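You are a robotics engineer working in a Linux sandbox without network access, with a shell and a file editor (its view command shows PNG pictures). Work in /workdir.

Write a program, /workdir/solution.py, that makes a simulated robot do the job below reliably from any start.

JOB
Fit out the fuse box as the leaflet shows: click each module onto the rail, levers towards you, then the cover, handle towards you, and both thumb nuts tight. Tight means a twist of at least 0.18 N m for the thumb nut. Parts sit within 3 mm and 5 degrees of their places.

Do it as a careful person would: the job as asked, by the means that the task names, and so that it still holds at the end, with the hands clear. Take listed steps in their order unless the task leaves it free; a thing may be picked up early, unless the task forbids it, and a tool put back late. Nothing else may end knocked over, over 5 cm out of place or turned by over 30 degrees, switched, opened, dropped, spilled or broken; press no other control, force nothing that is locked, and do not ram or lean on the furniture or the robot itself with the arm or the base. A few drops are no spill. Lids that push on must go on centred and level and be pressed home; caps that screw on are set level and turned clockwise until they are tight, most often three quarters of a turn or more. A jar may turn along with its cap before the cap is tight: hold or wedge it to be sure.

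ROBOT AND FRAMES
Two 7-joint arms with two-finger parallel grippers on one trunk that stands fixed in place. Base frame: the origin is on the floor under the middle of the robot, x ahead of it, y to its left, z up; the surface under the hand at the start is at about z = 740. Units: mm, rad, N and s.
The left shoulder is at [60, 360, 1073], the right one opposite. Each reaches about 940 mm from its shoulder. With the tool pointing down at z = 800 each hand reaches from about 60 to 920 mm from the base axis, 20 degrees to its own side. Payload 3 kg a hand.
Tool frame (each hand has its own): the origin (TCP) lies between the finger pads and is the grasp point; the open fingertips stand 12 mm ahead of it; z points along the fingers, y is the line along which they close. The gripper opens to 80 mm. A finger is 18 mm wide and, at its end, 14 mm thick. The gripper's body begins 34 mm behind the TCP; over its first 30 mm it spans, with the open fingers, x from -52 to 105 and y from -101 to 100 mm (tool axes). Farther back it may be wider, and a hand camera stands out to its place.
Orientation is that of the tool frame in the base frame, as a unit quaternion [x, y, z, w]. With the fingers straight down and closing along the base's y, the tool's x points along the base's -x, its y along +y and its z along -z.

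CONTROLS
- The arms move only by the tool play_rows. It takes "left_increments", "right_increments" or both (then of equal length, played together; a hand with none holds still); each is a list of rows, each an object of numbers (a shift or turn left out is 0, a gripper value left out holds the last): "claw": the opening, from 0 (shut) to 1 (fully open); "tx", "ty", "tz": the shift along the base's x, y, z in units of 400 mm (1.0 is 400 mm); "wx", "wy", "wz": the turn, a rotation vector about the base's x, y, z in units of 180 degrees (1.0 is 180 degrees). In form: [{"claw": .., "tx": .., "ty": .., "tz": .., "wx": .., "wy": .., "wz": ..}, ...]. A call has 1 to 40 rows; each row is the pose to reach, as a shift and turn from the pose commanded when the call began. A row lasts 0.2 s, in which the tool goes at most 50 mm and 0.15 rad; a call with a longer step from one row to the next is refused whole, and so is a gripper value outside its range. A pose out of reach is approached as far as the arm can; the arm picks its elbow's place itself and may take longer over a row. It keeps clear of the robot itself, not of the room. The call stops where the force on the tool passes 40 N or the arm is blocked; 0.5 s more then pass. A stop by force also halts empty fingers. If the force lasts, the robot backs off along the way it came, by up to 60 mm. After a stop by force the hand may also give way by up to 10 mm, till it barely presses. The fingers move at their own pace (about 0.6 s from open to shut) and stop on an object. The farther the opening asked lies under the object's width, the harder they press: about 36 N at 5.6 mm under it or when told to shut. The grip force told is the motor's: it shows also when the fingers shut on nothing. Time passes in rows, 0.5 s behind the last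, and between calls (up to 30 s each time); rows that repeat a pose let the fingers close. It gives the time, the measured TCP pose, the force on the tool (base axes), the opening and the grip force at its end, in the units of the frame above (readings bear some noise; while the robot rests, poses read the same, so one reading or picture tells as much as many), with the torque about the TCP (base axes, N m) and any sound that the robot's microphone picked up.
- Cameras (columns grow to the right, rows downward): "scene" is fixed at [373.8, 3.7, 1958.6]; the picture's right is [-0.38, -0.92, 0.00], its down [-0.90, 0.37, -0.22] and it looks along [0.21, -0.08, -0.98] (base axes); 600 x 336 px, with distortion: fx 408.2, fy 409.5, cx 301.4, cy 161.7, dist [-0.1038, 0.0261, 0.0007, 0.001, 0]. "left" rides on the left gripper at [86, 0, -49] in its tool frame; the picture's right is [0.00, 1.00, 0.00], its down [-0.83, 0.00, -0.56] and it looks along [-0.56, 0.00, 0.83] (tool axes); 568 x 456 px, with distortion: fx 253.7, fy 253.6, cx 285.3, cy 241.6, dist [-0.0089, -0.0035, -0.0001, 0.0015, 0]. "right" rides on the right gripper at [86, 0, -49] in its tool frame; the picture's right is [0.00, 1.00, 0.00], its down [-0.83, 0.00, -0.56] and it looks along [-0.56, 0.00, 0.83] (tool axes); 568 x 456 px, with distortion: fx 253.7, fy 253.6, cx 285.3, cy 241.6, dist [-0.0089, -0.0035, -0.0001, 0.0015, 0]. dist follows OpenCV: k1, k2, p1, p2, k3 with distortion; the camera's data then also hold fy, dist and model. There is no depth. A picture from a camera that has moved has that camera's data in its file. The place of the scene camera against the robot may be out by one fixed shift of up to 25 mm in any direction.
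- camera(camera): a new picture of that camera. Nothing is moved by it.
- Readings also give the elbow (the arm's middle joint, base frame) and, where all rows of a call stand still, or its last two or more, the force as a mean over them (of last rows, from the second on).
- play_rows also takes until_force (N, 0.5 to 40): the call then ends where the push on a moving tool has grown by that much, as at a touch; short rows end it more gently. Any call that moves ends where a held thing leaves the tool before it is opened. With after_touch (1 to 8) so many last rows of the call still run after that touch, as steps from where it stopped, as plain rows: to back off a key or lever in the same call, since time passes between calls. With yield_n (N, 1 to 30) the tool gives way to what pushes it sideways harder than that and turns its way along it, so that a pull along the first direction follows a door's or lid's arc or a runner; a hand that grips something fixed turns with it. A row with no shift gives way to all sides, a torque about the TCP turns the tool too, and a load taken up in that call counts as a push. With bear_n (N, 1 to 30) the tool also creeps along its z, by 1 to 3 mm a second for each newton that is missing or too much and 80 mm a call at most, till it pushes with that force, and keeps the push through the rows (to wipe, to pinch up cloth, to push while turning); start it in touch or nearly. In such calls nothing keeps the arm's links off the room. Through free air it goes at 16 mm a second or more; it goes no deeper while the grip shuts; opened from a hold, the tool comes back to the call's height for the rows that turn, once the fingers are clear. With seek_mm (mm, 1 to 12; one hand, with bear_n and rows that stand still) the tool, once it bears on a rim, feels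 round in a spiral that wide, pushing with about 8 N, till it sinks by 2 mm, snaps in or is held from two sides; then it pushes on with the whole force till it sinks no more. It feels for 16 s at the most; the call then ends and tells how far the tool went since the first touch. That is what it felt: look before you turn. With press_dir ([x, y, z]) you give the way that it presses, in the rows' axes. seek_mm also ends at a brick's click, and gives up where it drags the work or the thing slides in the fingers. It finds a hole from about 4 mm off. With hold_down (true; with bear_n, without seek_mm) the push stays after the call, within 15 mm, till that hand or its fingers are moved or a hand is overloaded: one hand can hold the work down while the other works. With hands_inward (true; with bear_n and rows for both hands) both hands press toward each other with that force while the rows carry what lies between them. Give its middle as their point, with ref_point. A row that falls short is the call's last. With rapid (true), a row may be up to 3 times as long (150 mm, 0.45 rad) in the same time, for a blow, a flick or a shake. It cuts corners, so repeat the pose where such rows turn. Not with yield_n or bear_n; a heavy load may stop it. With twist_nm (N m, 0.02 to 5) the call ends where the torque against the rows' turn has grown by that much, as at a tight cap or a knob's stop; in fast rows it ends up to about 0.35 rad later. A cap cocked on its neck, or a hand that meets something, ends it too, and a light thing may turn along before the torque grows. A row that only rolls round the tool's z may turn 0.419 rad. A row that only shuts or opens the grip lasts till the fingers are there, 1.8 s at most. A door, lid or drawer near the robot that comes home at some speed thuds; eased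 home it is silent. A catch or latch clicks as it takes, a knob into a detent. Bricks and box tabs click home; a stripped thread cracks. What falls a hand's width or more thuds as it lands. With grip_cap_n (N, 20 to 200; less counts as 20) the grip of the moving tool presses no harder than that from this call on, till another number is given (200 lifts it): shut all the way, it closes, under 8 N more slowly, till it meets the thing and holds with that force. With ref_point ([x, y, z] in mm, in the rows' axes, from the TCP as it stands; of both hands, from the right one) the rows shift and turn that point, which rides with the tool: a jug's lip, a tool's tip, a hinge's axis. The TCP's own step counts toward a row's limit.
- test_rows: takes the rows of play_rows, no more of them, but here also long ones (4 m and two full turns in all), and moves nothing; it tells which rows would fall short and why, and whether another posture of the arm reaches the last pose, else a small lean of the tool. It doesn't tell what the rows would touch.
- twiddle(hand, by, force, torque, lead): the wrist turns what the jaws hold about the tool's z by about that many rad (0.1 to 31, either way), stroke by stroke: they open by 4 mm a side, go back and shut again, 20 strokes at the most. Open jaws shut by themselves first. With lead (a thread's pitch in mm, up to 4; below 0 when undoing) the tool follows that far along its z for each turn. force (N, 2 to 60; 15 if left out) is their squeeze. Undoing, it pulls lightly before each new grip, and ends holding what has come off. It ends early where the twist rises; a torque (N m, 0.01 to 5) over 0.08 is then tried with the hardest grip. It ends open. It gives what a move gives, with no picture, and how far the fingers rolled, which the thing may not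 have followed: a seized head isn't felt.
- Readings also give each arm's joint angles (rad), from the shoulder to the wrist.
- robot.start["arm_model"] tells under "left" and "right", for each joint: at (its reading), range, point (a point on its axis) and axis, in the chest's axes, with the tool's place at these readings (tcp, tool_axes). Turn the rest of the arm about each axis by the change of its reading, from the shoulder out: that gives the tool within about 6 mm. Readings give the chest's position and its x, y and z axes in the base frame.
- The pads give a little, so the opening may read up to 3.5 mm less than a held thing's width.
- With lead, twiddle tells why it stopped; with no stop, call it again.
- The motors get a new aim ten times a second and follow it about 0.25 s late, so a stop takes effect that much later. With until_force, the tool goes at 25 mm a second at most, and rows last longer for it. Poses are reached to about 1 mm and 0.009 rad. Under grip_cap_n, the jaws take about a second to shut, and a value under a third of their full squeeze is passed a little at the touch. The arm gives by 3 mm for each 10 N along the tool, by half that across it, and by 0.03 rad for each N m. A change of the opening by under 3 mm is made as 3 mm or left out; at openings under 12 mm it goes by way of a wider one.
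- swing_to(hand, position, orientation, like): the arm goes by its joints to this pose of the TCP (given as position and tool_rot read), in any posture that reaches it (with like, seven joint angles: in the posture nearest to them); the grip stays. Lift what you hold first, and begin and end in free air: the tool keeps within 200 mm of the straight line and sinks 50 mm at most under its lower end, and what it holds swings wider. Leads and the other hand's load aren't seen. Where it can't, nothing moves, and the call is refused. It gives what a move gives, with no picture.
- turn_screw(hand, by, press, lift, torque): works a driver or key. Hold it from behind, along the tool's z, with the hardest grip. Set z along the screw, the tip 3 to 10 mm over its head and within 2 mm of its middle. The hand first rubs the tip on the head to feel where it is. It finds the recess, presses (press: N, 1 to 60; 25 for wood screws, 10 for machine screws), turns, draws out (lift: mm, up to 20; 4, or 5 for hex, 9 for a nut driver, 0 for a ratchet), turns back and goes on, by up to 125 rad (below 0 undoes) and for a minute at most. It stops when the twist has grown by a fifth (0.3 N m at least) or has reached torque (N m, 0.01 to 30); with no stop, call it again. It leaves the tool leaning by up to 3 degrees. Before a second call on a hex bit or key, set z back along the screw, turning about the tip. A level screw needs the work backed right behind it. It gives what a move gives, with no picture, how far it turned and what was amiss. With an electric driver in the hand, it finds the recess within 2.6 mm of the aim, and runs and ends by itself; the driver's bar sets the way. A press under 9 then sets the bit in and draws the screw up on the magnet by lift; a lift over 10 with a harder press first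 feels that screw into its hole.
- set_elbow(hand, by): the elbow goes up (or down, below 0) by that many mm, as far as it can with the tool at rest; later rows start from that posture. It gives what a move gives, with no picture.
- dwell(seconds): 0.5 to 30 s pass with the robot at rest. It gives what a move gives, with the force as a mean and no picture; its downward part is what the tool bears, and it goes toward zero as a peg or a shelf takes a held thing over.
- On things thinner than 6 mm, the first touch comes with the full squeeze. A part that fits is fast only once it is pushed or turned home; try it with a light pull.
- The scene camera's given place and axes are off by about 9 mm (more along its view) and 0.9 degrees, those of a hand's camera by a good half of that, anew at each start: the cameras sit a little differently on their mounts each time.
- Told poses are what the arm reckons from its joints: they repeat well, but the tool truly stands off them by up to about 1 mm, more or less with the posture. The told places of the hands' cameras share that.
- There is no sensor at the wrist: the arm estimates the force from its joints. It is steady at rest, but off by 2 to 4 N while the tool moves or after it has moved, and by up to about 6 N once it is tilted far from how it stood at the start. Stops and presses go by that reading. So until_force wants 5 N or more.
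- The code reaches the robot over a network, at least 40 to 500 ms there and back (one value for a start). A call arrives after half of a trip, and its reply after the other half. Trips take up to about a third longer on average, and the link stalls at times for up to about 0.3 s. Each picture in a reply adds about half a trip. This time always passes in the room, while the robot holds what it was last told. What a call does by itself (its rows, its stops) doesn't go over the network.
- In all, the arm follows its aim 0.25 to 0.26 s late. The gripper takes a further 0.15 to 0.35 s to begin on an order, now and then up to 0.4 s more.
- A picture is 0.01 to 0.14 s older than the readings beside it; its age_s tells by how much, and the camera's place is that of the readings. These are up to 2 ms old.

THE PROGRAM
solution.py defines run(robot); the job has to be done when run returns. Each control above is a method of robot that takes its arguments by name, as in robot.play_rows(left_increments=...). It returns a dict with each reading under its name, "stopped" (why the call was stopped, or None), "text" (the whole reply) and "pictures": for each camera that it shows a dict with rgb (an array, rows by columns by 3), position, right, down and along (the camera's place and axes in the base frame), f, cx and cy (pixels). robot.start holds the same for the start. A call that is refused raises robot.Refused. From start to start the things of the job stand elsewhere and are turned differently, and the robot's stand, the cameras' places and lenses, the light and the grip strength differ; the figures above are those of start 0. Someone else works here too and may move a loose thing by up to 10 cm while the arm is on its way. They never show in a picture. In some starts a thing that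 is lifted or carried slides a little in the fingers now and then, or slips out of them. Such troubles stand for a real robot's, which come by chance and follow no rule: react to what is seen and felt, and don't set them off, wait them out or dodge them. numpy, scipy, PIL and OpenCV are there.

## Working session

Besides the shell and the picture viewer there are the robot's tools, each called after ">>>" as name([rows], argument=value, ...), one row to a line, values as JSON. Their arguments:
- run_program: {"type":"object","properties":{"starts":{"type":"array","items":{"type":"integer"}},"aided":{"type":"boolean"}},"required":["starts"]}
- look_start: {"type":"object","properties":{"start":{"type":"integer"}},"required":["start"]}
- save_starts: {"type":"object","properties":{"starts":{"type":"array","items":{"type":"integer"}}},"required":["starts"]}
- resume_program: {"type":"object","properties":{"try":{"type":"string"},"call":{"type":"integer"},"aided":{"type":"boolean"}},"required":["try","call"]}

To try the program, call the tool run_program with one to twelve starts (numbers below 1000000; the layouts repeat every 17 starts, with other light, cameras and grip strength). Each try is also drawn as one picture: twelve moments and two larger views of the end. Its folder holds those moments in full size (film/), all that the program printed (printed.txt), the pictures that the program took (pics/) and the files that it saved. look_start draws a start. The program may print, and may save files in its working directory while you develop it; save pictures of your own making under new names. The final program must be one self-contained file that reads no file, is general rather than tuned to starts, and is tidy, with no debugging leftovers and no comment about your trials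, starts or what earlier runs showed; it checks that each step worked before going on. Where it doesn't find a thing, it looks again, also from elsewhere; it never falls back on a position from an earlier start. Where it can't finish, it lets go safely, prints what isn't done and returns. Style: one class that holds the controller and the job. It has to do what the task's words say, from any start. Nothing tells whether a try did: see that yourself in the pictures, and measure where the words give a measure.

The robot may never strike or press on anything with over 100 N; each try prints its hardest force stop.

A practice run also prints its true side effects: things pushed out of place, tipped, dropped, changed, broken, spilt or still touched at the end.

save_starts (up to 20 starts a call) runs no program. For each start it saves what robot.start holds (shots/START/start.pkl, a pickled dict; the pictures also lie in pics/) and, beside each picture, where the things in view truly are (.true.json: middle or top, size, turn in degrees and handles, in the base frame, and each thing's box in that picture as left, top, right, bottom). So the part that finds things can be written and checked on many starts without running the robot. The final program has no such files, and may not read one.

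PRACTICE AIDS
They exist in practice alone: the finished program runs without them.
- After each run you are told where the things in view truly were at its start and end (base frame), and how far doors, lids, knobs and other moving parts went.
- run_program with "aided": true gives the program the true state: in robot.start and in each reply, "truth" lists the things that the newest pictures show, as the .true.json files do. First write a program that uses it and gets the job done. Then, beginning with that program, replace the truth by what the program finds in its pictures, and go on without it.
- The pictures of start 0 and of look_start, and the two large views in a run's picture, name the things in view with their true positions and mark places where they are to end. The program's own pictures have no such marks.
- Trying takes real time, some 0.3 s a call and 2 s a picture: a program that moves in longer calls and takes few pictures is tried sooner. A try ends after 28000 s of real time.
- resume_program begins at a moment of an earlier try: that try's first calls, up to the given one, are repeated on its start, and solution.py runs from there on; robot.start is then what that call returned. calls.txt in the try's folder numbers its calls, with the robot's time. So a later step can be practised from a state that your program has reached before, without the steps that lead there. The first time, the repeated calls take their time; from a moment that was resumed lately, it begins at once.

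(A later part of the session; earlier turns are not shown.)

```bash
cd /workdir; sed -n 1,390p src/c_job.py
```

```text
    def look(self):
        picture = self.order("camera", camera=self.hand)["pictures"][self.hand]
        view = self.view_of(self.hand, picture, self.readings)
        if DEBUG: dump(self, view)
        return view

    def tour(self, variation):
        """Views of the whole bench from both hands, taken up to this far from the usual stations."""
        views = []
        for hand in sorted(SIDE, key=lambda hand: hand != self.hand):
            self.use(hand)
            for x, y, z, yaw, lean in STATIONS[hand]:
                dx, dy, dz = self.random.uniform(-variation, variation, 3)
                self.travel(pose(x - abs(dx), y + dy, z - abs(dz), yaw, 180 + lean), claw=80)
                views.append(self.look())
        return views

    def note_fitted(self):
        self.where.update({name: self.where["case"] @ HOMES[name] for name in self.fitted})

    def find_case(self, views):
        """Looks for the case as it is now, with all that has been fitted in it; returns whether it is there."""
        noted = [self.where["case"]] if "case" in self.where else []
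        self.where = {name: at for name, at in self.where.items() if name not in ("case", *self.fitted)}
        MODELS["assembly"] = assembly_model(self.fitted) if self.fitted else MODELS["case"]
        if not self.search("assembly", views, noted):
            return False
        self.where["case"] = self.where.pop("assembly")
        self.note_fitted()
        return True

    def identify(self, views, levels):
        """Keeps what still lies where it was noted and searches these views for all the rest:
        first what is large or colourful, then the pockets of the holder, last what is plain."""
        if not self.find_case(views):
            return
        for name in [name for name in self.where if name not in ("case", *self.fitted)]:
            self.search(name, views, [self.where[name]], levels=())
        holder_known = "holder" in self.where
        for name in ("leaflet", "holder", "cover", "purple", "blue", "orange", "yellow", "green", "red"):
            if name not in self.where:
                self.search(name, views, levels=levels if name in HOMES else (0,))
        if not holder_known:
            self.search("holder", views)
        for heights in ((), levels):
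            for name in ("red", "grey", *HOMES):
                if name not in self.where:
                    self.search(name, views, levels=heights)

    def survey(self, needed):
        """Looks the bench over, again and from elsewhere until the needed things are found."""
        for attempt in range(3):
            views = self.tour(30 * attempt)
            first = self.bench is None
            if first:
                self.learn_bench(views)
                if not self.calibrate(views):
                    self.bench, self.mount = None, {}
                    continue
            for levels in ((0,), (6, 20, 35), (50, 68, 85)):
                self.identify(views, levels)
                if first and levels == (0,):
                    self.refine_mounts(views)
                if self.where.keys() >= set(needed):
                    self.unsure = False
                    return True
            if attempt == 0:  # one part may have been taken for another
                self.where = {name: at for name, at in self.where.items() if name in (*self.fitted, "case", "leaflet")}
        return False

    def slides(self, view):
        """Poses to which the held part may have slid and swung along the pads, as the picture's edges suggest."""
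        name, held = self.load.name, inv(self.load.grip)
        ridges, last_pixel = edge_maps(view.image), np.array(view.image.shape[1::-1]) - 1
        shifts = np.mgrid[-12:12.1:1.2, :1, -5:20:1.2].reshape(3, -1).T
        to_camera = inv(self.eye(view)) @ view.tool
        swing = 110 / norm(carry(held, MODELS[name].corners), axis=1).max()
        found = []
        for pitch in swing * np.arange(-13, 14):
            self.where[name] = view.tool @ pose(pitch=pitch) @ held
            edges = self.match_edges(view, name, 2)
            if edges:
                seen = carry(to_camera, carry(pose(pitch=pitch) @ held, edges.points) + shifts[:, None])
                u, v = np.clip(np.rint(project(view.lens, seen)), 0, last_pixel).astype(int).T
                ways = np.rint(np.arctan2(*edges.across.T[::-1]) / np.pi * len(ridges)).astype(int) % len(ridges)
                scores = (ridges[ways[:, None], v, u] - 0.4).sum(0)
                found += [(scores[i], np.r_[shifts[i], pitch / swing]) for i in np.argsort(-scores)[:12]]
        picks = []
        for _, slide in sorted(found, key=lambda each: -each[0]):
            if len(picks) < 10 and all(norm(slide - other) > 3 for other in picks):
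                picks.append(slide)
        return [view.tool @ pose(*slide[:3], pitch=slide[3] * swing) @ held for slide in picks]

    def measure_grip(self, view):
        """Finds how the held part sits in the fingers. A slide has to fit clearly better than none."""
        name, axes = self.load.name, view.tool[:3, :3]
        expected, trials = self.where[name], []
        for count, rough in enumerate([expected, expected, *self.slides(view)]):
            slack = 2 if count else 0.4
            self.where[name] = rough
            self.fit([view], {name: (rough, axes, [slack, 0.4, slack, 0.005, slack / 40, 0.005])}, (5, 3, 2))
            edges = self.match_edges(view, name, 2)
            if edges:
                score = np.sum(np.exp(-edges.miss ** 2) - 0.25) - 5 * np.log1p(misfit(name, expected, self.where[name]))
                trials.append((score, support([edges]), self.where[name]))
        score, edges, self.where[name] = max(trials, key=lambda trial: trial[0], default=(0, 0, expected))
        if DEBUG: print("    grip", name, round(edges, 2), [round(t[0]) for t in trials], offset(inv(view.tool) @ self.where[name], inv(view.tool) @ expected) * [1, 1, 1, 57, 57, 57])
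        if edges < 0.35:
            self.where[name] = expected
            raise Setback(f"the {name} isn't seen in the fingers")
        self.load.grip = inv(self.where[name]) @ view.tool

    def measure_case(self, view):
        """Finds the case, by its own edges and those of the modules on its rail, as this very view shows it."""
        expected = self.where["case"]
        prior = levelled(nudged(expected, (TABLE - expected[2, 3]) * UP)), np.eye(3), [1, 1, 0.5, 0.001, 0.001, 0.004]
        pieces = {"case": np.eye(4), **{name: HOMES[name] for name in self.fitted if name in MODULES}}
        for span in (4, 3, 2):
            matches = [m for name in pieces for m in [self.match_edges(view, name, span)] if m]
            for m in matches:
                m.name, m.points = "case", carry(pieces[m.name], m.points)
            self.adjust(matches, {"case": prior}, span / 4)
            self.note_fitted()
        if DEBUG: print("    case", round(support(matches), 2), sum(m.bold.sum() for m in matches), self.where["case"][:3, 3], round(heading(self.where["case"][:3, 0]), 2))
        if support(matches) < (0.3 if "cover" in self.fitted else 0.5):
            self.where["case"] = expected
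            self.note_fitted()
            raise Setback("the case isn't where it was")

    # ------------------------------------------------------------------------- moving

    def order(self, control, **arguments):
        """Calls one of the robot's controls and keeps its readings. A refusal counts as a stop."""
        try:
            reply = getattr(self.robot, control)(**arguments)
        except self.robot.Refused as refusal:
            reply = {**self.robot.dwell(seconds=0.5), "stopped": str(refusal)}
        self.readings = {**self.readings, **reply}
        if self.load:
            self.where[self.load.name] = self.tool() @ inv(self.load.grip)
        return self.readings

    def reading(self, name):
        return np.asarray(self.readings[f"{self.hand}_{name}"], float)

    def tool(self):
        return frame(Rotation.from_quat(self.reading("tool_rot")).as_matrix(), self.reading("position"))

    def rows(self, poses, start, claw=None):
        """The arguments that make the hand at work go from a start through these poses."""
        units = [400] * 3 + [np.pi] * 3
        rows = [dict(zip(("tx", "ty", "tz", "wx", "wy", "wz"), (offset(at, start) / units).tolist())) for at in poses]
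        return {self.hand + "_increments": [row if claw is None else {**row, "claw": claw / 80} for row in rows]}

    def holding(self):
        return -5 < self.reading("grip_width") - self.load.width < 4

    def check_load(self):
        if self.load and not self.holding():
            raise Setback(f"the {self.load.name} has slipped out")

    def check_arrival(self, end, stopped):
        if stopped or norm(offset(self.tool(), end)[:3]) > 20:
            raise Setback(f"the {self.hand} hand didn't get through: {stopped or 'out of reach'}")

    def play(self, poses, claw=None, **options):
        """Takes the tool through these poses, one for each row. Returns why it was stopped, if it was."""
        start = self.tool()
        for first in range(0, len(poses), 40):
            stopped = self.order("play_rows", **self.rows(poses[first:first + 40], start, claw), **options)["stopped"]
            if DEBUG: trace_move(self, poses[min(first + 39, len(poses) - 1)], options)
            self.check_load()
            if stopped:
                return stopped
            start = poses[min(first + 40, len(poses)) - 1]
        return None

    def move(self, *stops, claw=None, step=45):
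        """Goes through free air, straight from stop to stop."""
        stopped = self.play(course([self.tool(), *stops], min(step, 35) if self.load else step, 0.14), claw)
        self.check_arrival(stops[-1], stopped)

    def headroom(self, tool):
        """How far the hand at this pose, and its load, stay from the things known and from the bench's clutter."""
        bodies = [(hand_model(80), tool)]
        if self.load:
            bodies.append((MODELS[self.load.name], tool @ inv(self.load.grip)))
        others = self.others(self.load and self.load.name)
        return min(min(self.room(model, at, others)[0], underside(model, at) - TABLE - 85) for model, at in bodies)

    def swing(self, end, angles, splits=3):
        """Goes by the joints to a pose with these joint angles. Goes in two legs where the robot
        declines to do it in one, and by a higher way where the direct one is close."""
        arm, line = self.arms[self.hand], np.linspace(self.reading("joint angles"), angles, 13)
        tools = linkage(arm, line)[0]
        room = np.array([self.headroom(tool) for tool in tools])
        if room.min() < min(room[0], room[-1], 20) - 5:
            by_way_of = nudged(tools[room.argmin()], 70 * UP - 40 * AHEAD)
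            (there,), (strain,) = solve_arm(arm, by_way_of, line[[room.argmin()]])
            if DEBUG: print("    via", room.round(), by_way_of[:3, 3], strain)
            if splits and np.isfinite(strain):
                self.swing(by_way_of, there, splits - 1)
                return self.swing(end, angles, splits - 1)
            if room.min() < min(room[0], room[-1], 0):
                raise Setback(f"there is no free way for the {self.hand} hand")
        stopped = self.order("swing_to", hand=self.hand, position=end[:3, 3].tolist(), like=angles.tolist(),
                             orientation=Rotation.from_matrix(end[:3, :3]).as_quat().tolist())["stopped"]
        if DEBUG: trace_move(self, end, f"swing {angles} got {self.reading('joint angles')} {stopped or ''}")
        self.check_load()
        if stopped and splits and np.abs(self.reading("joint angles") - line[0]).max() < 0.03:
            self.swing(tools[6], line[6], splits - 1)
            return self.swing(end, angles, splits - 1)
        self.check_arrival(end, stopped)

    def travel(self, *stops, claw=None):
        """Goes up, across and down to the first of these poses, in a posture that leads on to the others."""
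        start, top = self.tool(), raised(stops[0])
        if raised(start)[2, 3] > start[2, 3] + 10 or claw and abs(claw - self.reading("grip_width")) > 2:
            self.play(course([start, raised(start)], 35, 0.14), claw)
        try:
            angles, strain = joints_along(self.arms[self.hand], [top, *stops])
            if np.isfinite(strain):
                self.swing(top, angles)
            if np.isinf(strain) or len(stops) > 1 and not self.within_reach(*stops):
                raise Setback(f"the {self.hand} hand can't reach there")
        except Setback:
            if not self.load or self.holding():
                self.shunned += [(self.hand, at) for at in stops]
            raise
        if top[2, 3] > stops[0][2, 3] + 1:
            self.move(stops[0])

    def feel_to(self, *stops, step=5):
        """Goes slowly from stop to stop, or to a touch on the way; returns how far short it ends."""
        for _ in range(5):
            before = self.tool()
            stopped = self.play(course([before, *stops], step, 0.05), until_force=8)
            short, stops = norm(offset(stops[-1], self.tool())[:3]), stops[-1:]
            if not stopped or short < 1 or norm(offset(self.tool(), before)[:3]) < 1.5:
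                break
        return short

    def jaws(self, opening):
        self.play([self.tool()] * 2, opening)

    def use(self, hand):
        """Makes this the hand at work, after the other one has gone aside."""
        if self.hand not in (None, hand):
            self.park()
        self.hand = hand

    def park(self):
        self.travel(pose(400, 560 * SIDE[self.hand], 1050, pitch=180), claw=80)

    def within_reach(self, *stops):
        """Whether the arm, as it stands, can go straight along these poses."""
        text = self.robot.test_rows(**self.rows(course([self.tool(), *stops], 45, 0.14)[-40:], self.tool()))["text"]
        if DEBUG and "short" in text: print("    test_rows:", [line[:300] for line in text.split("\n") if "short" in line])
        return "fall short" not in text

    # ----------------------------------------------------------------------- planning

    def others(self, name):
        return [other for other in self.where if other != name]

    def loose(self, name):
        return [other for other in self.others(name) if other in HOMES and other not in self.fitted]

    def rest_places(self, name):
        """Poses in which a part could be put down on the bench: away from other things, and well within reach."""
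        spots = np.mgrid[330:720:30, -520:521:40, TABLE:TABLE + 1].reshape(3, -1).T
        room = np.full(len(spots), 140.0)
        for other in self.others(name):
            local = carry(inv(self.where[other]), spots)
            outside = local - np.clip(local, *MODELS[other].bounds)
            room = np.minimum(room, norm(outside[:, np.abs(self.where[other][2, :3]) < 0.9], axis=1))
        merit = room - norm((spots[:, :2] - [500, 0]) * [1, 0.5], axis=1) / 4 - 1000 * ~self.on_bench(spots, 70)
        places = []
        for _ in range(9):
            spot = spots[merit.argmax()]
            merit[norm(spots - spot, axis=1) < 85] = -np.inf
            for rest, yaw in itertools.product(MODELS[name].rests[:5], range(0, 360, 45)):
                at = pose(yaw=yaw) @ rest
                places.append(nudged(at, spot - middle(name, at) * [1, 1, 0] - lowest(name, at) * UP))
        return places

    def clearance(self, name, at, grasp):
        """How much room the other things leave the hand to take or leave a part at this pose."""
        tool, others = at @ grasp.grip, self.others(name)
        top, back, _ = (at[:3, 3] - tool[:3, 3] for at in approach(tool))
        way_in = [top, back + 40 * UP, back, back / 2, 0 * back]
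        return min(self.room(hand_model(grasp.opening, berth=3), tool, others, way_in).min(),
                   self.room(hand_model(grasp.width, berth=3), tool, others, np.outer((0, 15, 45), UP)).min())

    def awkwardness(self, hand, tools):
        """The effort of these tool poses, and more for those that are like one that didn't work out."""
        return effort(hand, tools) + sum(6 * similar(tools, at) for which, at in self.shunned if which == hand)

    def hold_costs(self, places, holds):
        """The tool pose and the cost of each hold (columns) at each place of a part (rows), on a bare bench."""
        hands = np.array([hand for hand, _ in holds])
        openings = np.array([grasp.opening for _, grasp in holds])
        tools = places[:, None] @ np.array([grasp.grip for _, grasp in holds])
        cost = np.tile([grasp.toll + 0.1 * (hand != self.hand) for hand, grasp in holds], (len(places), 1))
        for hand in SIDE:
            cost[:, hands == hand] += self.awkwardness(hand, tools[:, hands == hand])
        for opening in set(openings):
            same = openings == opening
            cost[:, same] += tightness(underside(hand_model(opening, berth=3), tools[:, same]) - TABLE)
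        return tools, cost

    def route(self, name, direct):
        """Plans how a part gets home, if need be by way of the bench and the other hand. Returns the
        first leg: the hand, its grasp and the pose to take the part to. None if there is no way."""
        if self.load and self.on_stud(name):
            return Record(hand=self.hand, grasp=self.load, place=self.where[name], turn=np.eye(4))
        if not self.load and self.room(MODELS[name], self.where[name], self.loose(name), [10 * UP, 30 * UP]).min() < -2:
            return None
        homes = [self.where["case"] @ HOMES[name] @ turn for turn in ALIKE[name]]
        places = np.array([self.where[name], *homes, *self.rest_places(name)])
        is_home = (np.arange(len(places)) > 0) & (np.arange(len(places)) <= len(homes))
        holds = [(self.hand, self.load)] if self.load else []
        holds += itertools.product(SIDE, grasps_of(name))
        hands = np.array([hand for hand, _ in holds])
        tools, cost = self.hold_costs(places, holds)
        cost += norm(places[:, :2, 3] - homes[0][:2, 3], axis=1)[:, None] / 2000
        cost[is_home] += np.where([grasp.final for _, grasp in holds], (lean_of(tools[is_home]) / 10) ** 2, np.inf)
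        weighed, tested = set(), set()
        if self.on_stud(name):
            cost[0] += np.where([grasp.final for _, grasp in holds], 0, np.inf)
        if self.load:
            cost[0], cost[0, 0] = np.inf, 0
            weighed, tested = {(0, 0)}, {(0, 0)}
        for _ in range(3000):
            chain = cheapest_chain(cost, is_home, direct)
            if chain is None or len(tested) > 100:
                break
            fresh = set(chain) - weighed
            for place, hold in fresh:
                if place > len(homes) and self.room(MODELS[name], places[place], self.others(name))[0] < 15:
                    cost[place] = np.inf
                cost[place, hold] += tightness(self.clearance(name, places[place], holds[hold][1]))
            weighed |= fresh
            if fresh:
                continue
            untested = set(chain) - tested
            for place, hold in untested:
                strain = joints_along(self.arms[hands[hold]], approach(tools[place, hold]))[1]
                cost[similar(tools, tools[place, hold]) & (hands == hands[hold])] += min(max(strain - 0.5, 0), 3)
                cost[place, hold] += 0 if np.isfinite(strain) else np.inf
            tested |= untested
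            if not untested:
                if DEBUG: trace_plan(self, name, chain, places, holds, tools, cost, (len(weighed), len(tested)))
                place, hold = chain[1]
                return Record(hand=holds[hold][0], grasp=holds[hold][1], place=places[place],
                              turn=ALIKE[name][place - 1] if is_home[place] else None)
        return None

    def presses(self, name):
        """Hands and tool poses with which the fingertips can press on a part that lies flat, the easiest first."""
        at, fingers = self.where[name], hand_model(12, berth=3)
        tools = [pose(*carry(at, spot), yaw, 180 + lean) @ pose(9 * np.sign(lean), 0, -12)
                 for spot, facing in SPOTS[name] if at[2, :3] @ facing > 0.85
                 for yaw in range(0, 360, 20) for lean in range(-60, 61, 15)]
        ways = [(self.awkwardness(hand, tool), hand, tool) for hand in SIDE for tool in tools]
        ways.sort(key=lambda way: way[0])
        return [(hand, tool) for cost, hand, tool in ways if np.isfinite(cost) and underside(fingers, tool) > TABLE + 3
                and self.room(fingers, tool, self.others(name), np.outer((0, 30, 80, 160), UP)).min() > 2]

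    def best_to_take(self, name, shifts, tolls):
        """Which of these shifts, each with its toll, brings a part to where it is easiest to take."""
        places = shifted(self.where[name], shifts)
        holds = list(itertools.product(SIDE, grasps_of(name)))
        cost = self.hold_costs(places, holds)[1] + tolls[:, None]
        best, least = None, np.inf
        for place, hold in zip(*np.unravel_index(np.argsort(cost, None)[:8000], cost.shape)):
            if cost[place, hold] >= least:
                break
            total = cost[place, hold] + tightness(self.clearance(name, places[place], holds[hold][1]) - 6)
            if total < least:
                best, least = place, total
        return best

    def drags(self, name):
        """Plans a path on which a part slides to where it can be taken. Returns ways to begin it, the
        longest first: the hand, its pose with the fingertips on the part, and the shifts to go through."""
        at, others, presses = self.where[name], self.others(name), self.presses(name)[:40]
        cells = 20.0 * np.mgrid[-13:14, -13:14, :1].reshape(3, -1).T
        gaps = np.array([self.room(MODELS[name], at, [other], cells) for other in others])
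```

```bash
cd /workdir; sed -n 391,777p src/c_job.py
```

```text
        free = (gaps > np.minimum(gaps[:, [len(cells) // 2]], 3) - 0.5).all(0)
        free &= self.on_bench(middle(name, at) + cells, 50)
        free[len(cells) // 2] = True
        cells, room = cells[free], gaps.min(0)[free].clip(0)
        start = norm(cells, axis=1).argmin()
        serves = np.array([np.isfinite(effort(hand, shifted(tool, cells)))
                           & (self.room(hand_model(12, berth=3), tool, others, cells) > 2) for hand, tool in presses])
        steps = norm(cells[:, None] - cells, axis=2)
        lengths, before = dijkstra(steps * (steps < 30) * (1 + 5 / (room + 2)) * np.where(serves.any(0), 1, 5),
                                   indices=start, return_predecessors=True)
        path = [self.best_to_take(name, cells, np.where(lengths > 0, lengths / 60, np.inf))]
        if path[0] is None:
            return []
        while before[path[0]] != start:
            path.insert(0, before[path[0]])
        ways = [(*press, cells[path[:np.cumprod(serve[path]).sum()]]) for press, serve in zip(presses, serves)]
        return sorted((way for way in ways if len(way[2])), key=lambda way: -len(way[2]))

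    # ----------------------------------------------------------------------- handling

    def lies_as_noted(self, name):
        """Looks at a part from where the hand is and notes its pose anew; returns whether that is about the same."""
        noted = self.where[name]
        if not self.search(name, [self.look()], [noted], middle(name, noted), {0, round(lowest(name, noted) - TABLE)}):
            raise Setback(f"the {name} isn't where it was")
        turns = ALIKE["blank" if name in MODULES and slant(noted[:3, 2]) > 45 else name]  # a lever may be out of sight
        self.where[name] = min((self.where[name] @ turn for turn in turns), key=lambda at: misfit(name, noted, at))
        moved = misfit(name, noted, self.where[name])
        self.unsure |= moved > 25
        return moved < 8

    def pick(self, name, grasp):
        """Closes in on a part, looking twice, grips it and, unless it is on a stud, lifts it.
        Leaves it alone if it doesn't lie as planned."""
        self.travel(*approach(self.where[name] @ grasp.grip), claw=grasp.opening)
        self.shunned.append((self.hand, self.where[name] @ grasp.grip))  # until the part is in the fingers
        if not self.lies_as_noted(name):
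            return
        self.move(self.where[name] @ grasp.grip @ pose(z=-45), step=30)
        if not self.lies_as_noted(name):
            return
        at = self.where[name] @ grasp.grip
        if self.feel_to(at @ pose(z=-35), at) > 3:
            raise Setback(f"something is in the way of the {name}")
        self.jaws(0)
        x, _, z, _, pitch, _ = offset(inv(at) @ self.tool(), np.eye(4))
        self.load = Record(**{**vars(grasp), "name": name, "grip": grasp.grip @ pose(x, 0, z, pitch=np.degrees(pitch))})
        if not self.holding():
            raise Setback(f"the fingers have missed the {name}")
        self.shunned.pop()
        if not self.on_stud(name):
            self.play(course([self.tool(), nudged(self.tool(), 30 * UP)], 8, 0.1))
            self.move(raised(self.tool()))

    def ease(self):
        """Takes back the downward push that the arm keeps up after it has borne on something."""
        self.play([nudged(self.tool(), 0.5 * max(self.reading("force")[2] - 1.5, 0) * UP)] * 2)

    def holds_fast(self):
        """Whether the held part is at its home, or nearly, and withstands a light pull there."""
        if self.astray(self.load.name) > 9:
            return False
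        self.ease()
        self.play([nudged(self.tool(), height * UP) for height in (2, 4, 6, 6)])
        fast = self.reading("force")[2] < -8
        if fast:
            self.play([nudged(self.tool(), -height * UP) for height in (3, 5, 5)])
        return fast

    def let_go(self):
        """Opens the fingers and draws them back."""
        opening, self.load = self.load.opening, None
        self.jaws(opening)
        self.move(nudged(self.tool() @ pose(z=-45), 8 * UP), step=15)

    def set_down(self, place):
        """Stands the held part on the bench, unless it turns out to sit otherwise in the fingers."""
        name, planned = self.load.name, place @ self.load.grip
        self.travel(nudged(planned, 40 * UP), planned)
        self.measure_grip(self.look())
        at, fingers = place @ self.load.grip, hand_model(self.load.opening, berth=3)
        if misfit(name, place, planned @ inv(self.load.grip)) > 6 and underside(fingers, at) < TABLE:
            return
        self.feel_to(nudged(at, 25 * UP), nudged(at, -12 * UP), step=2.5)
        if self.tool()[2, 3] > at[2, 3] + 6:
            self.shunned.append((self.hand, at))
            raise Setback(f"something is in the way where the {name} was to stand")
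        self.let_go()
        self.where[name] = place

    def lay_down(self):
        """Lowers the held part, just as it hangs, onto a free spot of the bench."""
        name = self.load.name
        spot = max((middle(name, at) for at in self.rest_places(name)), key=lambda spot: spot[1] * SIDE[self.hand] > 0)
        self.travel(nudged(raised(self.tool()), (spot - middle(name, self.where[name])) * [1, 1, 0]))
        self.feel_to(nudged(self.tool(), (TABLE - self.tool()[2, 3]) * UP))
        self.let_go()
        self.unsure = True

    def drag(self, name):
        """Slides a part under the fingertips towards where it can be taken. Returns whether there was a way to try."""
        for hand, tool, shifts in self.drags(name)[:12]:
            stops = [raised(tool), tool, *shifted(tool, shifts)]
            if np.isinf(joints_along(self.arms[hand], stops)[1]):
                continue
            self.use(hand)
            if DEBUG: print("  drag", name, hand, tool[:3, 3], "lean", lean_of(tool), posture(hand, tool), shifts[:, :2].tolist())
            held = inv(self.where[name]) @ tool
            self.travel(*stops, claw=12)
            if self.lies_as_noted(name):
                tool = self.where[name] @ held
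                self.move(nudged(tool, 20 * UP), step=30)
                self.feel_to(nudged(tool, -6 * UP), step=2.5)
                path = course(shifted(self.tool(), [0 * UP, *shifts]), 8, 0.1)
                self.play([self.tool()] * 3 + path, bear_n=8, press_dir=[0, 0, -1])
                self.move(nudged(self.tool(), 25 * UP), step=8)
                self.move(raised(self.tool()), claw=80)
                self.where[name] = nudged(self.where[name], shifts[-1])
                self.lies_as_noted(name)
            return True
        return False

    # ------------------------------------------------------------------------ fitting

    def aim(self, turn, shift):
        """The tool pose at which the held part stands that far, in the case's axes, from its home."""
        return self.where["case"] @ pose(*shift) @ HOMES[self.load.name] @ turn @ self.load.grip

    def line_up(self, turn, shift):
        """Brings the held part to that offset from its home, measuring it and the case in one picture."""
        for _ in range(3):
            self.move(self.aim(turn, shift), step=15)
            view = self.look()
            self.measure_grip(view)
            self.measure_case(view)
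            if misfit(self.load.name, self.where[self.load.name], self.aim(turn, shift) @ inv(self.load.grip)) < 4:
                return

    def has_slid(self):
        """Whether a new picture fails to show the held part where it was last measured."""
        edges = self.match_edges(self.look(), self.load.name, 2)
        if DEBUG: print("    still", edges and round(support([edges]), 2))
        return edges is None or support([edges]) < 0.42

    def press_home(self, seat):
        """Presses the held module down in small steps, holding the hand over its seat. Returns whether it clicked."""
        strain = np.zeros(6)
        for _ in range(18):
            depth = self.tool()[2, 3] - seat[2, 3]
            target = nudged(seat, (depth - 3) * UP)
            stopped = self.play([target] * 2)
            clicked = "snap" in self.readings["text"]
            if stopped:
                return clicked
            strain += offset(target, self.tool())
            if clicked or depth > 5 and self.reading("force")[2] > 26:
                break
        if DEBUG: print("    pressed", round(self.tool()[2, 3] - seat[2, 3], 2), clicked)
        strain *= np.clip((self.reading("force")[2] + 1) / max(1.6 * -strain[2], 1), 0, 1)  # never so far as to pull
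        self.play([nudged(self.tool(), -strain[:3], -strain[3:])] * 2)
        return clicked

    def click_in(self, name, turn):
        """Brings the held module down beside its neighbour, closes up to it and clicks it onto the rail."""
        beside = [MODULES[other][0] - MODULES[name][0] for other in self.fitted]
        aside = 2.5 * (any(-40 < y < 0 for y in beside) - any(0 < y < 40 for y in beside))
        self.travel(self.aim(turn, (0, aside, 90)), self.aim(turn, (0, 0, 0)))
        for attempt, forward in enumerate((0, 0, -0.8, 0.8)):
            self.line_up(turn, (0, aside, 90))
            free = self.feel_to(self.aim(turn, (0, aside, 82)), self.aim(turn, (0, aside, 14))) < 4
            if free and (attempt > 1 or not self.has_slid()):
                self.move(self.aim(turn, (forward, 0, 12)), self.aim(turn, (forward, 0, 8)), step=3)
                if self.press_home(self.aim(turn, (forward, 0, 0))):
                    return
            self.move(nudged(self.tool(), 12 * UP), step=4)
        raise Setback(f"the {name} doesn't click in")

    def put_on(self, turn):
        """Lowers the held cover over the modules and the studs."""
        self.travel(self.aim(turn, (0, 0, 70)), self.aim(turn, (0, 0, 0)))
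        for attempt in range(4):
            self.line_up(turn, (0, 0, 45))
            seat = self.aim(turn, (0, 0, 0))
            if self.feel_to(nudged(seat, 38 * UP), nudged(seat, -3 * UP), step=2.5) > 5:
                self.play([self.tool()] * 10, bear_n=10, **({"seek_mm": 3} if attempt else {"yield_n": 2}))
            if DEBUG: print("    cover depth", round(self.tool()[2, 3] - seat[2, 3], 2))
            if self.tool()[2, 3] - seat[2, 3] < 2:
                return self.ease()
            self.move(nudged(self.tool(), 20 * UP), step=5)
        raise Setback("the cover doesn't go on")

    def twiddle(self, turn, torque):
        """Turns the nut between the fingers by that many rad; returns why that ended early, if it did."""
        pitch = 1 if turn > 0 else -1
        stopped = self.order("twiddle", hand=self.hand, by=turn, force=15, torque=torque, lead=pitch)["stopped"]
        if DEBUG: trace_move(self, self.tool(), "twiddle")
        if self.reading("grip_width") < self.load.width / 2:
            raise Setback(f"the {self.load.name} is no longer between the fingers")
        return stopped or ""

    def on_stud(self, name):
        """Whether this is a nut that stands on its stud."""
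        x, y, z = (inv(self.where["case"] @ HOMES[name]) @ self.where[name])[:3, 3]
        return name in NUTS and np.hypot(x, y) < 4 and -4 < z < 9

    def unscrew(self):
        """Undoes the nut between the fingers until it comes off its stud."""
        for _ in range(9):
            if self.twiddle(-7, 2 * NUT_TORQUE) and self.holding():
                return
        raise Setback(f"the {self.load.name} doesn't come off its stud")

    def run_down(self):
        """Turns the nut, with the hand upright over it and clear of the cover, until it is tight twice running.
        One that is tight long before it can be down has jammed, and is taken off again."""
        name = self.load.name
        (x, y, height), seat = self.where[name][:3, 3], (self.where["case"] @ HOMES[name])[2, 3]
        tight = False
        for turns in range(14):
            start = self.tool()
            centred = frame(levelled(start)[:3, :3], [x, y, seat + 18.5])
            poses = [start, *course([start, centred], 10, 0.1), centred]
            self.order("play_rows", **self.rows(poses, start, self.load.opening))
            was_tight, tight = tight, "torque asked for" in self.twiddle(7, NUT_TORQUE)
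            if tight and turns < height - seat - 4:
                self.unscrew()
                raise Setback(f"the {name} had jammed")
            if tight and was_tight:
                return
        raise Setback(f"the {name} doesn't get tight")

    def start_thread(self, name, turn):
        """Sets the held nut on its stud, feeling round for it if need be, and gives it a first small turn."""
        self.travel(self.aim(turn, (0, 0, 45)), self.aim(turn, (0, 0, 0)))
        for _ in range(4):
            self.line_up(turn, (0, 0, 22))
            seat = self.aim(turn, (0, 0, 0))
            self.feel_to(nudged(seat, 16 * UP), nudged(seat, 3 * UP), step=2)
            self.play([self.tool()] * 6, bear_n=6)
            if DEBUG: print("    nut depth", offset(self.tool(), seat)[:3])
            if self.tool()[2, 3] - seat[2, 3] > 7.3:
                self.play([self.tool()] * 6, bear_n=10, seek_mm=4)
            x, y, height = offset(self.tool(), seat)[:3]
            if DEBUG: print("    nut depth", offset(self.tool(), seat)[:3])
            if np.hypot(x, y) < 6 and 4 < height < 8 or self.holds_fast():
                self.play([self.where[name] @ pose(yaw=-yaw) @ self.load.grip for yaw in range(0, 37, 6)], bear_n=6)
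                return self.ease()
            self.move(nudged(self.tool(), 12 * UP), step=4)
        raise Setback(f"the {name} doesn't go onto its stud")

    def install(self, name, turn):
        """Fits the held part in the way of its kind."""
        if name in MODULES:
            self.click_in(name, turn)
        elif name == "cover":
            self.put_on(turn)
        else:
            if not self.on_stud(name):
                self.start_thread(name, turn)
            self.run_down()

    def astray(self, name):
        """How far the middle of a part is from where it belongs."""
        return norm(middle(name, self.where[name]) - middle(name, self.where["case"] @ HOMES[name]))

    def inspect(self, name):
        """Lets go of the part just fitted and checks in a picture that it sits in its place."""
        self.let_go()
        view = self.look()
        self.measure_case(view)
        self.where[name] = home = self.where["case"] @ HOMES[name]
        matches = self.fit([view], {name: (home, np.eye(3), [1, 1, 0.5, 0.01, 0.01, 0.01])}, (6, 4, 3, 2))
        if DEBUG: print("    seated", name, matches and np.mean(matches[0].miss < matches[0].allowed).round(2), offset(self.where[name], home) * [1, 1, 1, 57, 57, 57])
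        least = 0.45 if name == "blank" else 0.68  # white on white shows few edges
        if not matches or np.mean(matches[0].miss < matches[0].allowed) < least or self.astray(name) > 2.3:
            raise Setback(f"the {name} isn't seen in its place")

    # ------------------------------------------------------------------------ the job

    def report(self, news):
        print(f"[{self.readings['time_s']:.0f} s] {news}.")

    def back_off(self):
        """After a setback: gets the hand up into free air, with its load if it still has one and that is free."""
        for _ in range(3):
            try:
                if self.load and not self.holding():
                    self.load = None
                if self.load and self.holds_fast():
                    self.let_go()
                back = self.tool() if self.load else self.tool() @ pose(z=-40)
                return self.move(back, raised(back), step=15)
            except Setback as trouble:
                self.report(f"Setback: {trouble}")

    def bring(self, name, only_aside=False):
        """Takes a part home, leg by leg, or only out of the way. Returns whether that is done."""
        direct, setbacks, drags = not only_aside, 0, 0
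        installed = False  # a picture shows that a nut is in its place, but not that it is tight
        for _ in range(30):
            if setbacks > 7 or self.readings["time_s"] > TIME_LIMIT:
                break
            try:
                known = not self.unsure and {"case", name} <= set(self.where)
                if not (known or self.load or self.survey(["case", name])):
                    return False
                if not self.load and self.astray(name) < 2.6 and (installed or name not in NUTS):
                    self.fitted.append(name)
                    self.note_fitted()
                    return True
                leg, installed = self.route(name, direct), False
                if leg is None and self.load:
                    self.lay_down()
                elif leg is None:
                    drags += 1
                    if drags > 6 or not self.drag(name):
                        return False
                elif not self.load:
                    self.use(leg.hand)
                    self.pick(name, leg.grasp)
                elif leg.turn is not None:
                    self.install(name, leg.turn)
                    installed = True
                    self.inspect(name)
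                else:
                    self.set_down(leg.place)
                    if only_aside and not self.load:
                        return True
                    direct = direct or not self.load
            except Setback as trouble:
                self.report(f"Setback: {trouble}")
                self.back_off()
                self.unsure, setbacks, direct = True, setbacks + 1, not (self.load or only_aside)
        return False

    def fit_part(self, name):
        """Brings a part home; where there is no way to it, clears away loose parts that lie close by."""
        cleared = set()
        while not self.bring(name):
            self.unsure = True
            if self.load or name not in self.where:
                return False
            gaps = {other: self.room(MODELS[name], self.where[name], [other])[0]
                    for other in self.loose(name) if other not in cleared}
            if min(gaps.values(), default=np.inf) > 80:
                return False
            nearest = min(gaps, key=gaps.get)
            cleared.add(nearest)
            if not self.bring(nearest, only_aside=True) and self.load:
                return False
        return True

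    def persist(self, step):
        """Takes a step again after a setback, three times at the most."""
        for _ in range(3):
            try:
                return step()
            except Setback as trouble:
                self.report(f"Setback: {trouble}")
                self.back_off()

    def begin(self):
        """Gets the hands out of each other's way and looks for all the parts."""
        for hand in SIDE:
            self.use(hand)
        self.survey(["case", *HOMES])

    def finish(self):
        """Puts down what is still held and takes the hand clear."""
        if self.load:
            self.lay_down()
        self.park()

    def run(self):
        self.persist(self.begin)
        for name in HOMES:
            if DEBUG: print("==", name, self.readings["time_s"])
            if not (self.fit_part(name) or self.fit_part(name)):
                break
            self.report(f"Fitted: {name}")
        self.persist(self.finish)
        missing = [name for name in HOMES if name not in self.fitted]
        self.report(f"Not fitted: {', '.join(missing)}" if missing else "The fuse box is fitted out")


def run(robot):
    FuseBoxJob(robot).run()
```

```bash
cd /workdir; cat dev/rp.py; echo ------; cat dev/l1.py; echo ------; cat dev/l2.py; echo -----; cat dev/t5.py; echo ----; cat src/debug.py; cat mk.sh mkfinal.sh; cat runs/025_start209/printed.txt; ls runs/025_start209 | head; ls runs/025_start209/pics | wc -l
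```

```text
"""views from the pics of a clean run"""
import json,os
from rv import *
AX=np.array([[0,1,0],[-0.827,0,-0.5622],[-0.5622,0,0.827]]).T
def names(run): return sorted(os.path.basename(f)[:-4] for f in glob.glob(f'/workdir/runs/{run}/pics/*.png') if '000_' not in f)
def view(g,J,run,name,width=80):
    d=json.load(open(f'/workdir/runs/{run}/pics/{name}.json')); d['rgb']=cv2.imread(f'/workdir/runs/{run}/pics/{name}.png')[...,::-1].copy()
    for k in('position','right','down','along'): d[k]=np.array(d[k])
    h=name.split('_')[1]; R=g['Rotation'].from_matrix(np.c_[d['right'],d['down'],d['along']]@AX.T)
    st={h+'_tool_rot':R.as_quat(),h+'_position':d['position']-R.apply([86,0,-49]),h+'_grip_width':width}
    return J.view_of(h,d,st)
def job(g): return g['FuseBoxJob'](Fake(pickle.load(open('/workdir/shots/4/start.pkl','rb'))))
def first(g,run):
    J=job(g); f=f'/tmp/first_{run}.pkl'
    if not os.path.exists(f):
        V=[view(g,J,run,n) for n in names(run)[:14]]; J.tour=lambda v:V
        J.survey(['case',*g['HOMES']]); pickle.dump((J.where,J.mount,J.bench,J.bench_colour),open(f,'wb'))
    J=job(g); J.where,J.mount,J.bench,J.bench_colour=pickle.load(open(f,'rb')); return J
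------
from rp import *
import time
g=G(1); run='025_start209'; J=first(g,run)
N=names(run); i=N.index('351_left'); print(N[i:i+14])
J.fitted=['black','purple','blue','orange','yellow','green']; J.note_fitted()
print({k:(v[:3,3].round(1),v[2,:3].round(2)) for k,v in J.where.items()})
V=[view(g,J,run,n) for n in N[i:i+14]]
g['DEBUG']=2
for levels in ((0,), (6, 20, 35), (50, 68, 85)):
    t=time.time(); print('levels',levels); J.identify(V,levels); print(time.time()-t)
pickle.dump(J.where,open('/tmp/w209.pkl','wb'))
------
from rp import *
g=G(0); globals().update({k:v for k,v in g.items() if not k.startswith('__') and k not in('view','job','names','first')})
J=first(g,'025_start209')
for n in ('blank','grey'):
    print(n,[ (o,J.room(MODELS[n],J.where[n],[o],np.outer((0,3,6,10,20,30,45),UP)).round(1)) for o in ('blank','grey','holder') if o!=n])
for k in range(17,34):
    J.where=pickle.load(open(f'/tmp/est{k}.pkl','rb'))[0]
    for n in HOMES:
        r=J.room(MODELS[n],J.where[n],J.loose(n),np.outer((0,3,6,10,20,30,45),UP))
        t=np.degrees(norm(offset(levelled(J.where[n]),J.where[n])[3:]))
        if r.min()<8 or t>1: print(k%17,n,r.round(1),round(t))
-----
from off import *
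g=build(['a_head.py','b_vision.py','c_job.py']); globals().update({k:v for k,v in g.items() if not k.startswith('__')})
import os; g['DEBUG']=int(os.environ.get('D',0))
for k in map(int,sys.argv[1:]):
    t0=time.time(); P=pics(k); J=FuseBoxJob(Fake(pickle.load(open('/workdir/shots/4/start.pkl','rb')))); V=[J.view_of(handof(d),d,d['state']) for d in P]
    G,_,_=pickle.load(open(f'/tmp/gt{k}.pkl','rb')); tours=[0]
    def tour(v):
        tours[0]+=1
        return V
    J.tour=tour
    ok=J.survey(['case',*HOMES])
    err={}
    for n,a in J.where.items():
        if n in NUTS: e=min(norm(a[:3,3]-G[q][:3,3]) for q in NUTS); r=slant(a[:3,2])
        else:
            e=norm(middle(n,a)-middle(n,G[n])); r=np.degrees(norm(offset(a,G[n])[3:]))
            if n=='blank': r=min(r,np.degrees(norm(offset(a@pose(yaw=180),G[n])[3:])))
        if e>(1.5 if n!='leaflet' else 10) or r>2: err[n]=(round(float(e),1),round(float(r)))
    print(k,ok,tours,'missing',set(MODELS)-set(J.where),'err',err,'t',round(time.time()-t0),flush=True)
    pickle.dump((J.where,J.mount,J.bench,J.bench_colour),open(f'/tmp/est{k}.pkl','wb'))
----


DEBUG = 1
TIME_LIMIT = 2400
import pickle as _pickle, time as _time
np.set_printoptions(precision=2, suppress=True, linewidth=200)
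_n = [0]


def dump(job, view):
    _n[0] += 1
    lens = {k: v for k, v in view.lens.items() if k != "rgb"}
    png = cv2.imencode(".png", np.asarray(view.lens["rgb"]))[1]
    state = {k: v for k, v in job.readings.items() if k.startswith(("left", "right", "time"))}
    _pickle.dump(dict(lens=lens, png=png, hand=view.hand, state=state, where=dict(job.where), mount=dict(job.mount), bench=job.bench,
                      bench_colour=job.bench_colour, load=job.load and dict(vars(job.load)), fitted=list(job.fitted), truth=job.readings.get("truth")),
                 open(f"v{_n[0]:03d}.pkl", "wb"))
    print(f"  [v{_n[0]:03d}]", view.hand, view.tool[:3, 3], "t", job.readings["time_s"], "cpu", round(_time.process_time()))


def trace_move(job, target, options):
    r = job.readings
    extra = [l[:160] for l in r["text"].split("\n") if not l.startswith(("left_", "right_", "chest", "time_s", "truth", "stops so far", "left joints", "right joints"))]
    miss = offset(job.tool(), target) * [1, 1, 1, 57.3, 57.3, 57.3]
    print("      >", job.hand[0], target[:3, 3].round(1), "miss", miss.round(1), "F", job.reading("force"), "w", job.reading("grip_width"), options or "", *extra)


def trace_plan(job, name, chain, places, holds, tools, cost, count):
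    print("  plan", name, "weighed", count, "cpu", round(_time.process_time()))
    for place, hold in chain:
        hand, g = holds[hold]
        t = tools[place, hold]
        print("     ", place, hand, "part", places[place][:3, 3].round(), places[place][2, :3].round(1), "grip", g.grip[:3, 3].round(1), "w", g.width, "lean", round(float(lean_of(t))),
              "yaw", round(heading(t[:3, 1]) - 90), "posture", np.round(posture(hand, t)), "cost", round(cost[place, hold], 2))
#!/bin/sh
cd /workdir; cat src/a_head.py src/b_vision.py src/c_job.py src/debug.py "$@" > solution.py; python3 -m py_compile solution.py; rm -rf __pycache__
#!/bin/sh
cd /workdir; cat src/a_head.py src/b_vision.py src/c_job.py | grep -v "if DEBUG" > solution.py; python3 -m py_compile solution.py; rm -rf __pycache__
[116 s] Fitted: black.
[196 s] Fitted: purple.
[208 s] Setback: the blue has slipped out.
[309 s] Fitted: blue.
[345 s] Fitted: orange.
[425 s] Fitted: yellow.
[470 s] Fitted: green.
[490 s] Setback: the blank has slipped out.
[938 s] Not fitted: blank, grey, red, cover, first nut, second nut.
calls.txt
film
film.png
pics
printed.txt
solution.py
314
```

```bash
cd /workdir; cat dev/ed.py; echo -----; cat dev/dry.py; echo ----; cat dev/base.py; cat dev/rv.py
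```

```text
def sub(path, *pairs):
    s=open('/workdir/src/'+path).read()
    for a,b in pairs:
        assert s.count(a)==1,(s.count(a),a)
        s=s.replace(a,b)
    open('/workdir/src/'+path,'w').write(s)
def method(path, name, new):
    """replace a whole method (or delete it with new='')"""
    s=open('/workdir/src/'+path).read()
    i=s.index(f'    def {name}(')
    ends=[j for j in (s.find('\n    def ',i), s.find('\n    # ---',i), s.find('\n\ndef ',i)) if j>0]
    j=min(ends) if ends else len(s)
    s=s[:i]+new.strip('\n')+'\n'+s[j:] if new else s[:i]+s[j+1:]
    open('/workdir/src/'+path,'w').write(s)
-----
# kinematic dry run of the whole job with a fake robot and no vision
from off import *
g=build(['a_head.py','b_vision.py','c_job.py','debug.py']); globals().update({k:v for k,v in g.items() if not k.startswith('__')})
import os; g['DEBUG']=int(os.environ.get('D',0))
class Dry:
    class Refused(Exception): pass
    def __init__(s,k):
        s.start=pickle.load(open(f'/workdir/shots/{k%17}/start.pkl','rb')); s.st={a:b for a,b in s.start.items() if a!='pictures'}
        s.arms={h:arm_of(s.start,h) for h in SIDE}; s.log=[]; s.width=None; s.tw=0
    def tool(s,h): return frame(Rotation.from_quat(s.st[h+'_tool_rot']).as_matrix(),s.st[h+'_position'])
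    def put(s,h,T,q):
        s.st[h+'_position']=T[:3,3].copy(); s.st[h+'_tool_rot']=Rotation.from_matrix(T[:3,:3]).as_quat(); s.st[h+'_joint angles']=q
    def play_rows(s,**kw):
        h='left' if 'left_increments' in kw else 'right'; T0=s.tool(h); s.st['text']='snap'; s.st['stopped']=None
        rows=kw[h+'_increments']; r=rows[-1]
        T=nudged(T0,np.array([r[k] for k in('tx','ty','tz')])*400,np.array([r[k] for k in('wx','wy','wz')])*np.pi)
        if 'until_force' in kw and s.J.load and s.J.load.name not in NUTS: T=nudged(T,UP*max(0,TABLE-lowest(s.J.load.name,T@inv(s.J.load.grip))))
        if 'bear_n' in kw and s.J.load and s.J.load.name in NUTS and len(rows)==6: T=nudged(T,3.3*UP)
        q,c=solve_arm(s.arms[h],T,np.array([s.st[h+'_joint angles']]))
        if np.isinf(c[0]): s.log.append(f'SHORT{T[:3,3].round()}')
        s.put(h,T,q[0]); s.st['time_s']+=0.2*len(rows)+0.8
        if 'claw' in r: s.st[h+'_grip_width']=r['claw']*80 or s.width
        return dict(s.st)
    def swing_to(s,hand,position,orientation,like):
        T=linkage(s.arms[hand],np.linspace(s.st[hand+'_joint angles'],like,20))[0]
        if s.J.load and lean_of(T).max()>8 and sum(norm(offset(a,b)[3:]) for a,b in zip(T,T[1:]))>3: s.log.append('REFUSED'); raise s.Refused('no way')
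        s.st['stopped']=None
        s.st['time_s']+=3.5; s.put(hand,frame(Rotation.from_quat(orientation).as_matrix(),position),np.array(like)); return dict(s.st)
    def dwell(s,**kw): return dict(s.st)
    def test_rows(s,**kw): return {'text':''}
    def twiddle(s,**kw): return {**s.st,'stopped':'torque asked for'}
class J_(FuseBoxJob):
    def look(s): return None
    def survey(s,n): s.unsure=False; return True
    def lies_as_noted(s,n): return True
    def measure_grip(s,v): pass
    def measure_case(s,v): pass
    def has_slid(s): return False
    def fit(s,*a): return [Record(bold=np.ones(100),miss=np.zeros(100),allowed=1)]
    def run_down(s): return True
    def pick(s,name,grasp):
        s.robot.width=grasp.width; a=s.where[name]@grasp.grip; s.robot.log.append(f"{name[:3]}:{s.hand[0]}{grasp.width}/{lean_of(a):.0f}"); super().pick(name,grasp)
    def drag(s,name): s.robot.log.append('DRAG'); return super().drag(name)
    def swing(s,end,angles,splits=3):
        if splits<3: s.robot.log.append('via')
        super().swing(end,angles,splits)
if __name__=='__main__':
  for k in map(int,sys.argv[1:]):
    R=Dry(k); J=R.J=J_(R); J.where,J.mount,J.bench,J.bench_colour=pickle.load(open(f'/tmp/est{k}.pkl','rb')); t0=time.time()
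    J.run()
    print(k%17,'cpu',round(time.time()-t0),'sim',round(R.st['time_s']),' '.join(R.log),flush=True)
----
import numpy as np, cv2, pickle, json
from scipy.spatial.transform import Rotation as Rot
DOWN=np.diag([-1.,1,-1])
def rz(a): return Rot.from_euler('z',a,degrees=True).as_matrix()
def ry(a): return Rot.from_euler('y',a,degrees=True).as_matrix()
def rx(a): return Rot.from_euler('x',a,degrees=True).as_matrix()
CAMP=np.array([86,0,-49.]); CAML=np.array([-0.5625,0,0.8268])
class B:
    def __init__(s,robot):
        s.r=robot; s.st=robot.start; s.n=0; s.truth={}
        s.upd(robot.start)
    def upd(s,r):
        if 'left_position' in r: s.st=r
        t=r.get('truth')
        if t:
            s.rawtruth=t
        return r
    def pose(s,h): return np.array(s.st[h+'_position'],float), Rot.from_quat(s.st[h+'_tool_rot']).as_matrix()
    def rows(s,h,p,R,claw=None,step=45,ang=0.14,hold=0):
        p0,R0=s.pose(h)
        d=np.array(p,float)-p0; w=Rot.from_matrix(R@R0.T).as_rotvec()
        n=int(max(1,np.ceil(np.linalg.norm(d)/step),np.ceil(np.linalg.norm(w)/ang)))
        out=[]
        for i in list(range(1,n+1))+[n]*hold:
            f=i/n
            row=dict(zip(['tx','ty','tz','wx','wy','wz'],[float(x) for x in np.r_[d*f/400,w*f/np.pi]]))
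            if claw is not None: row['claw']=claw/80
            out.append(row)
        return out
    def move(s,h,p=None,R=None,claw=None,step=45,ang=0.14,hold=0,quiet=False,**kw):
        p0,R0=s.pose(h)
        p=p0 if p is None else np.array(p,float); R=R0 if R is None else R
        rows=s.rows(h,p,R,claw,step,ang,hold)
        if len(rows)>40:
            w=Rot.from_matrix(R@R0.T).as_rotvec()
            s.move(h,(p+p0)/2,Rot.from_rotvec(w/2).as_matrix()@R0,claw,step,ang,0,quiet,**kw)
            return s.move(h,p,R,claw,step,ang,hold,quiet,**kw)
        r=s.upd(s.r.play_rows(**{h+'_increments':rows},**kw))
        p1,R1=s.pose(h)
        if not quiet:
            print(h,'->',np.round(p,1),'err',np.round(p1-p,1),np.round(np.degrees(Rot.from_matrix(R1@R.T).as_rotvec()),2),'F',r[h+'_force'],'M',r[h+'_moment'],'w',r[h+'_grip_width'],r[h+'_finger_force'],'stop',r['stopped'], s.extra(r))
        return r
    def extra(s,r):
        return [l for l in r['text'].split('\n') if not l.startswith(('left_','right_','chest','time_s','truth'))]
    def pic(s,cam,name=None):
        r=s.upd(s.r.camera(camera=cam))
        p=r['pictures'][cam]
        d=dict(p); d['state']={k:v for k,v in s.st.items() if k.startswith(('left','right'))}; d['truth']=r.get('truth')
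        s.n+=1
        pickle.dump(d,open(f'p{s.n:03d}_{name or cam}.pkl','wb'))
        return p
    def look(s,h,target,dist,R,name=None):
        p=np.array(target,float)-R@CAML*dist-R@CAMP
        s.move(h,p,R); return s.pic(h,name)
B.extra=lambda s,r:[l[:500] for l in r['text'].split('\n') if not l.startswith(('left_','right_','chest','time_s','truth','left joints','right joints'))]
def _tr(s,name,cam='scene'):
    r=s.upd(s.r.camera(camera=cam))
    out=[t for t in r['truth'] if name in t['name']]
    print('   TRUTH',[(t['name'],t['centre'],t['yaw'],t['tilt'],t['foot_top_z']) for t in out]); return out
B.tr=_tr
def _still(s,h,n=5,claw=None,**kw):
    row={'tx':0.0}
    if claw is not None: row['claw']=claw/80
    r=s.upd(s.r.play_rows(**{h+'_increments':[row]*n},**kw))
    print(h,'still',kw,r[h+'_position'],r[h+'_tool_rot'],'F',r[h+'_force'],'M',r[h+'_moment'],'w',r[h+'_grip_width'],r[h+'_finger_force'],'stop',r['stopped'],'t',r['time_s'],s.extra(r)); return r
B.still=_still
def _rel(s,h,d,n=1,hold=3,w=(0,0,0),claw=None,**kw):
    rows=[]
    for i in list(range(1,n+1))+[n]*hold:
        rows.append(dict(zip(['tx','ty','tz','wx','wy','wz'],[float(x) for x in np.r_[np.array(d)*i/n/400,np.array(w)*i/n/180]])))
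        if claw is not None: rows[-1]['claw']=claw/80
    r=s.upd(s.r.play_rows(**{h+'_increments':rows},**kw))
    print(h,'rel',d,kw,r[h+'_position'],r[h+'_tool_rot'],'F',r[h+'_force'],'M',r[h+'_moment'],'w',r[h+'_grip_width'],'t',r['time_s'],s.extra(r)); return r
B.rel=_rel
"""restore a job from a vNNN dump"""
import sys,pickle,numpy as np,cv2,glob
from off import *
from types import SimpleNamespace as Record
FILES=['a_head.py','b_vision.py','c_job.py']
def G(debug=1):
    g=build(FILES); g['DEBUG']=debug; return g
def load(g,run,n):
    d=pickle.load(open(glob.glob(f'/workdir/runs/{run}*/v{n:03d}.pkl')[0],'rb'))
    J=g["FuseBoxJob"](Fake({**pickle.load(open("/workdir/shots/4/start.pkl","rb")),**d["state"]}))
    J.where=dict(d['where']); J.mount=dict(d['mount']); J.bench=d['bench']; J.bench_colour=d['bench_colour']; J.fitted=list(d['fitted']); J.hand=d['hand']
    J.load=d['load'] and Record(**d['load'])
    lens=dict(d['lens'],rgb=cv2.imdecode(d['png'],1))
    return J,J.view_of(d['hand'],lens,d['state']),d
def sheet(ims,cols,path):
    h,w=ims[0].shape[:2]; ims=list(ims)
    while len(ims)%cols: ims.append(np.zeros_like(ims[0]))
    cv2.imwrite(path,np.vstack([np.hstack(ims[i:i+cols]) for i in range(0,len(ims),cols)]))
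```

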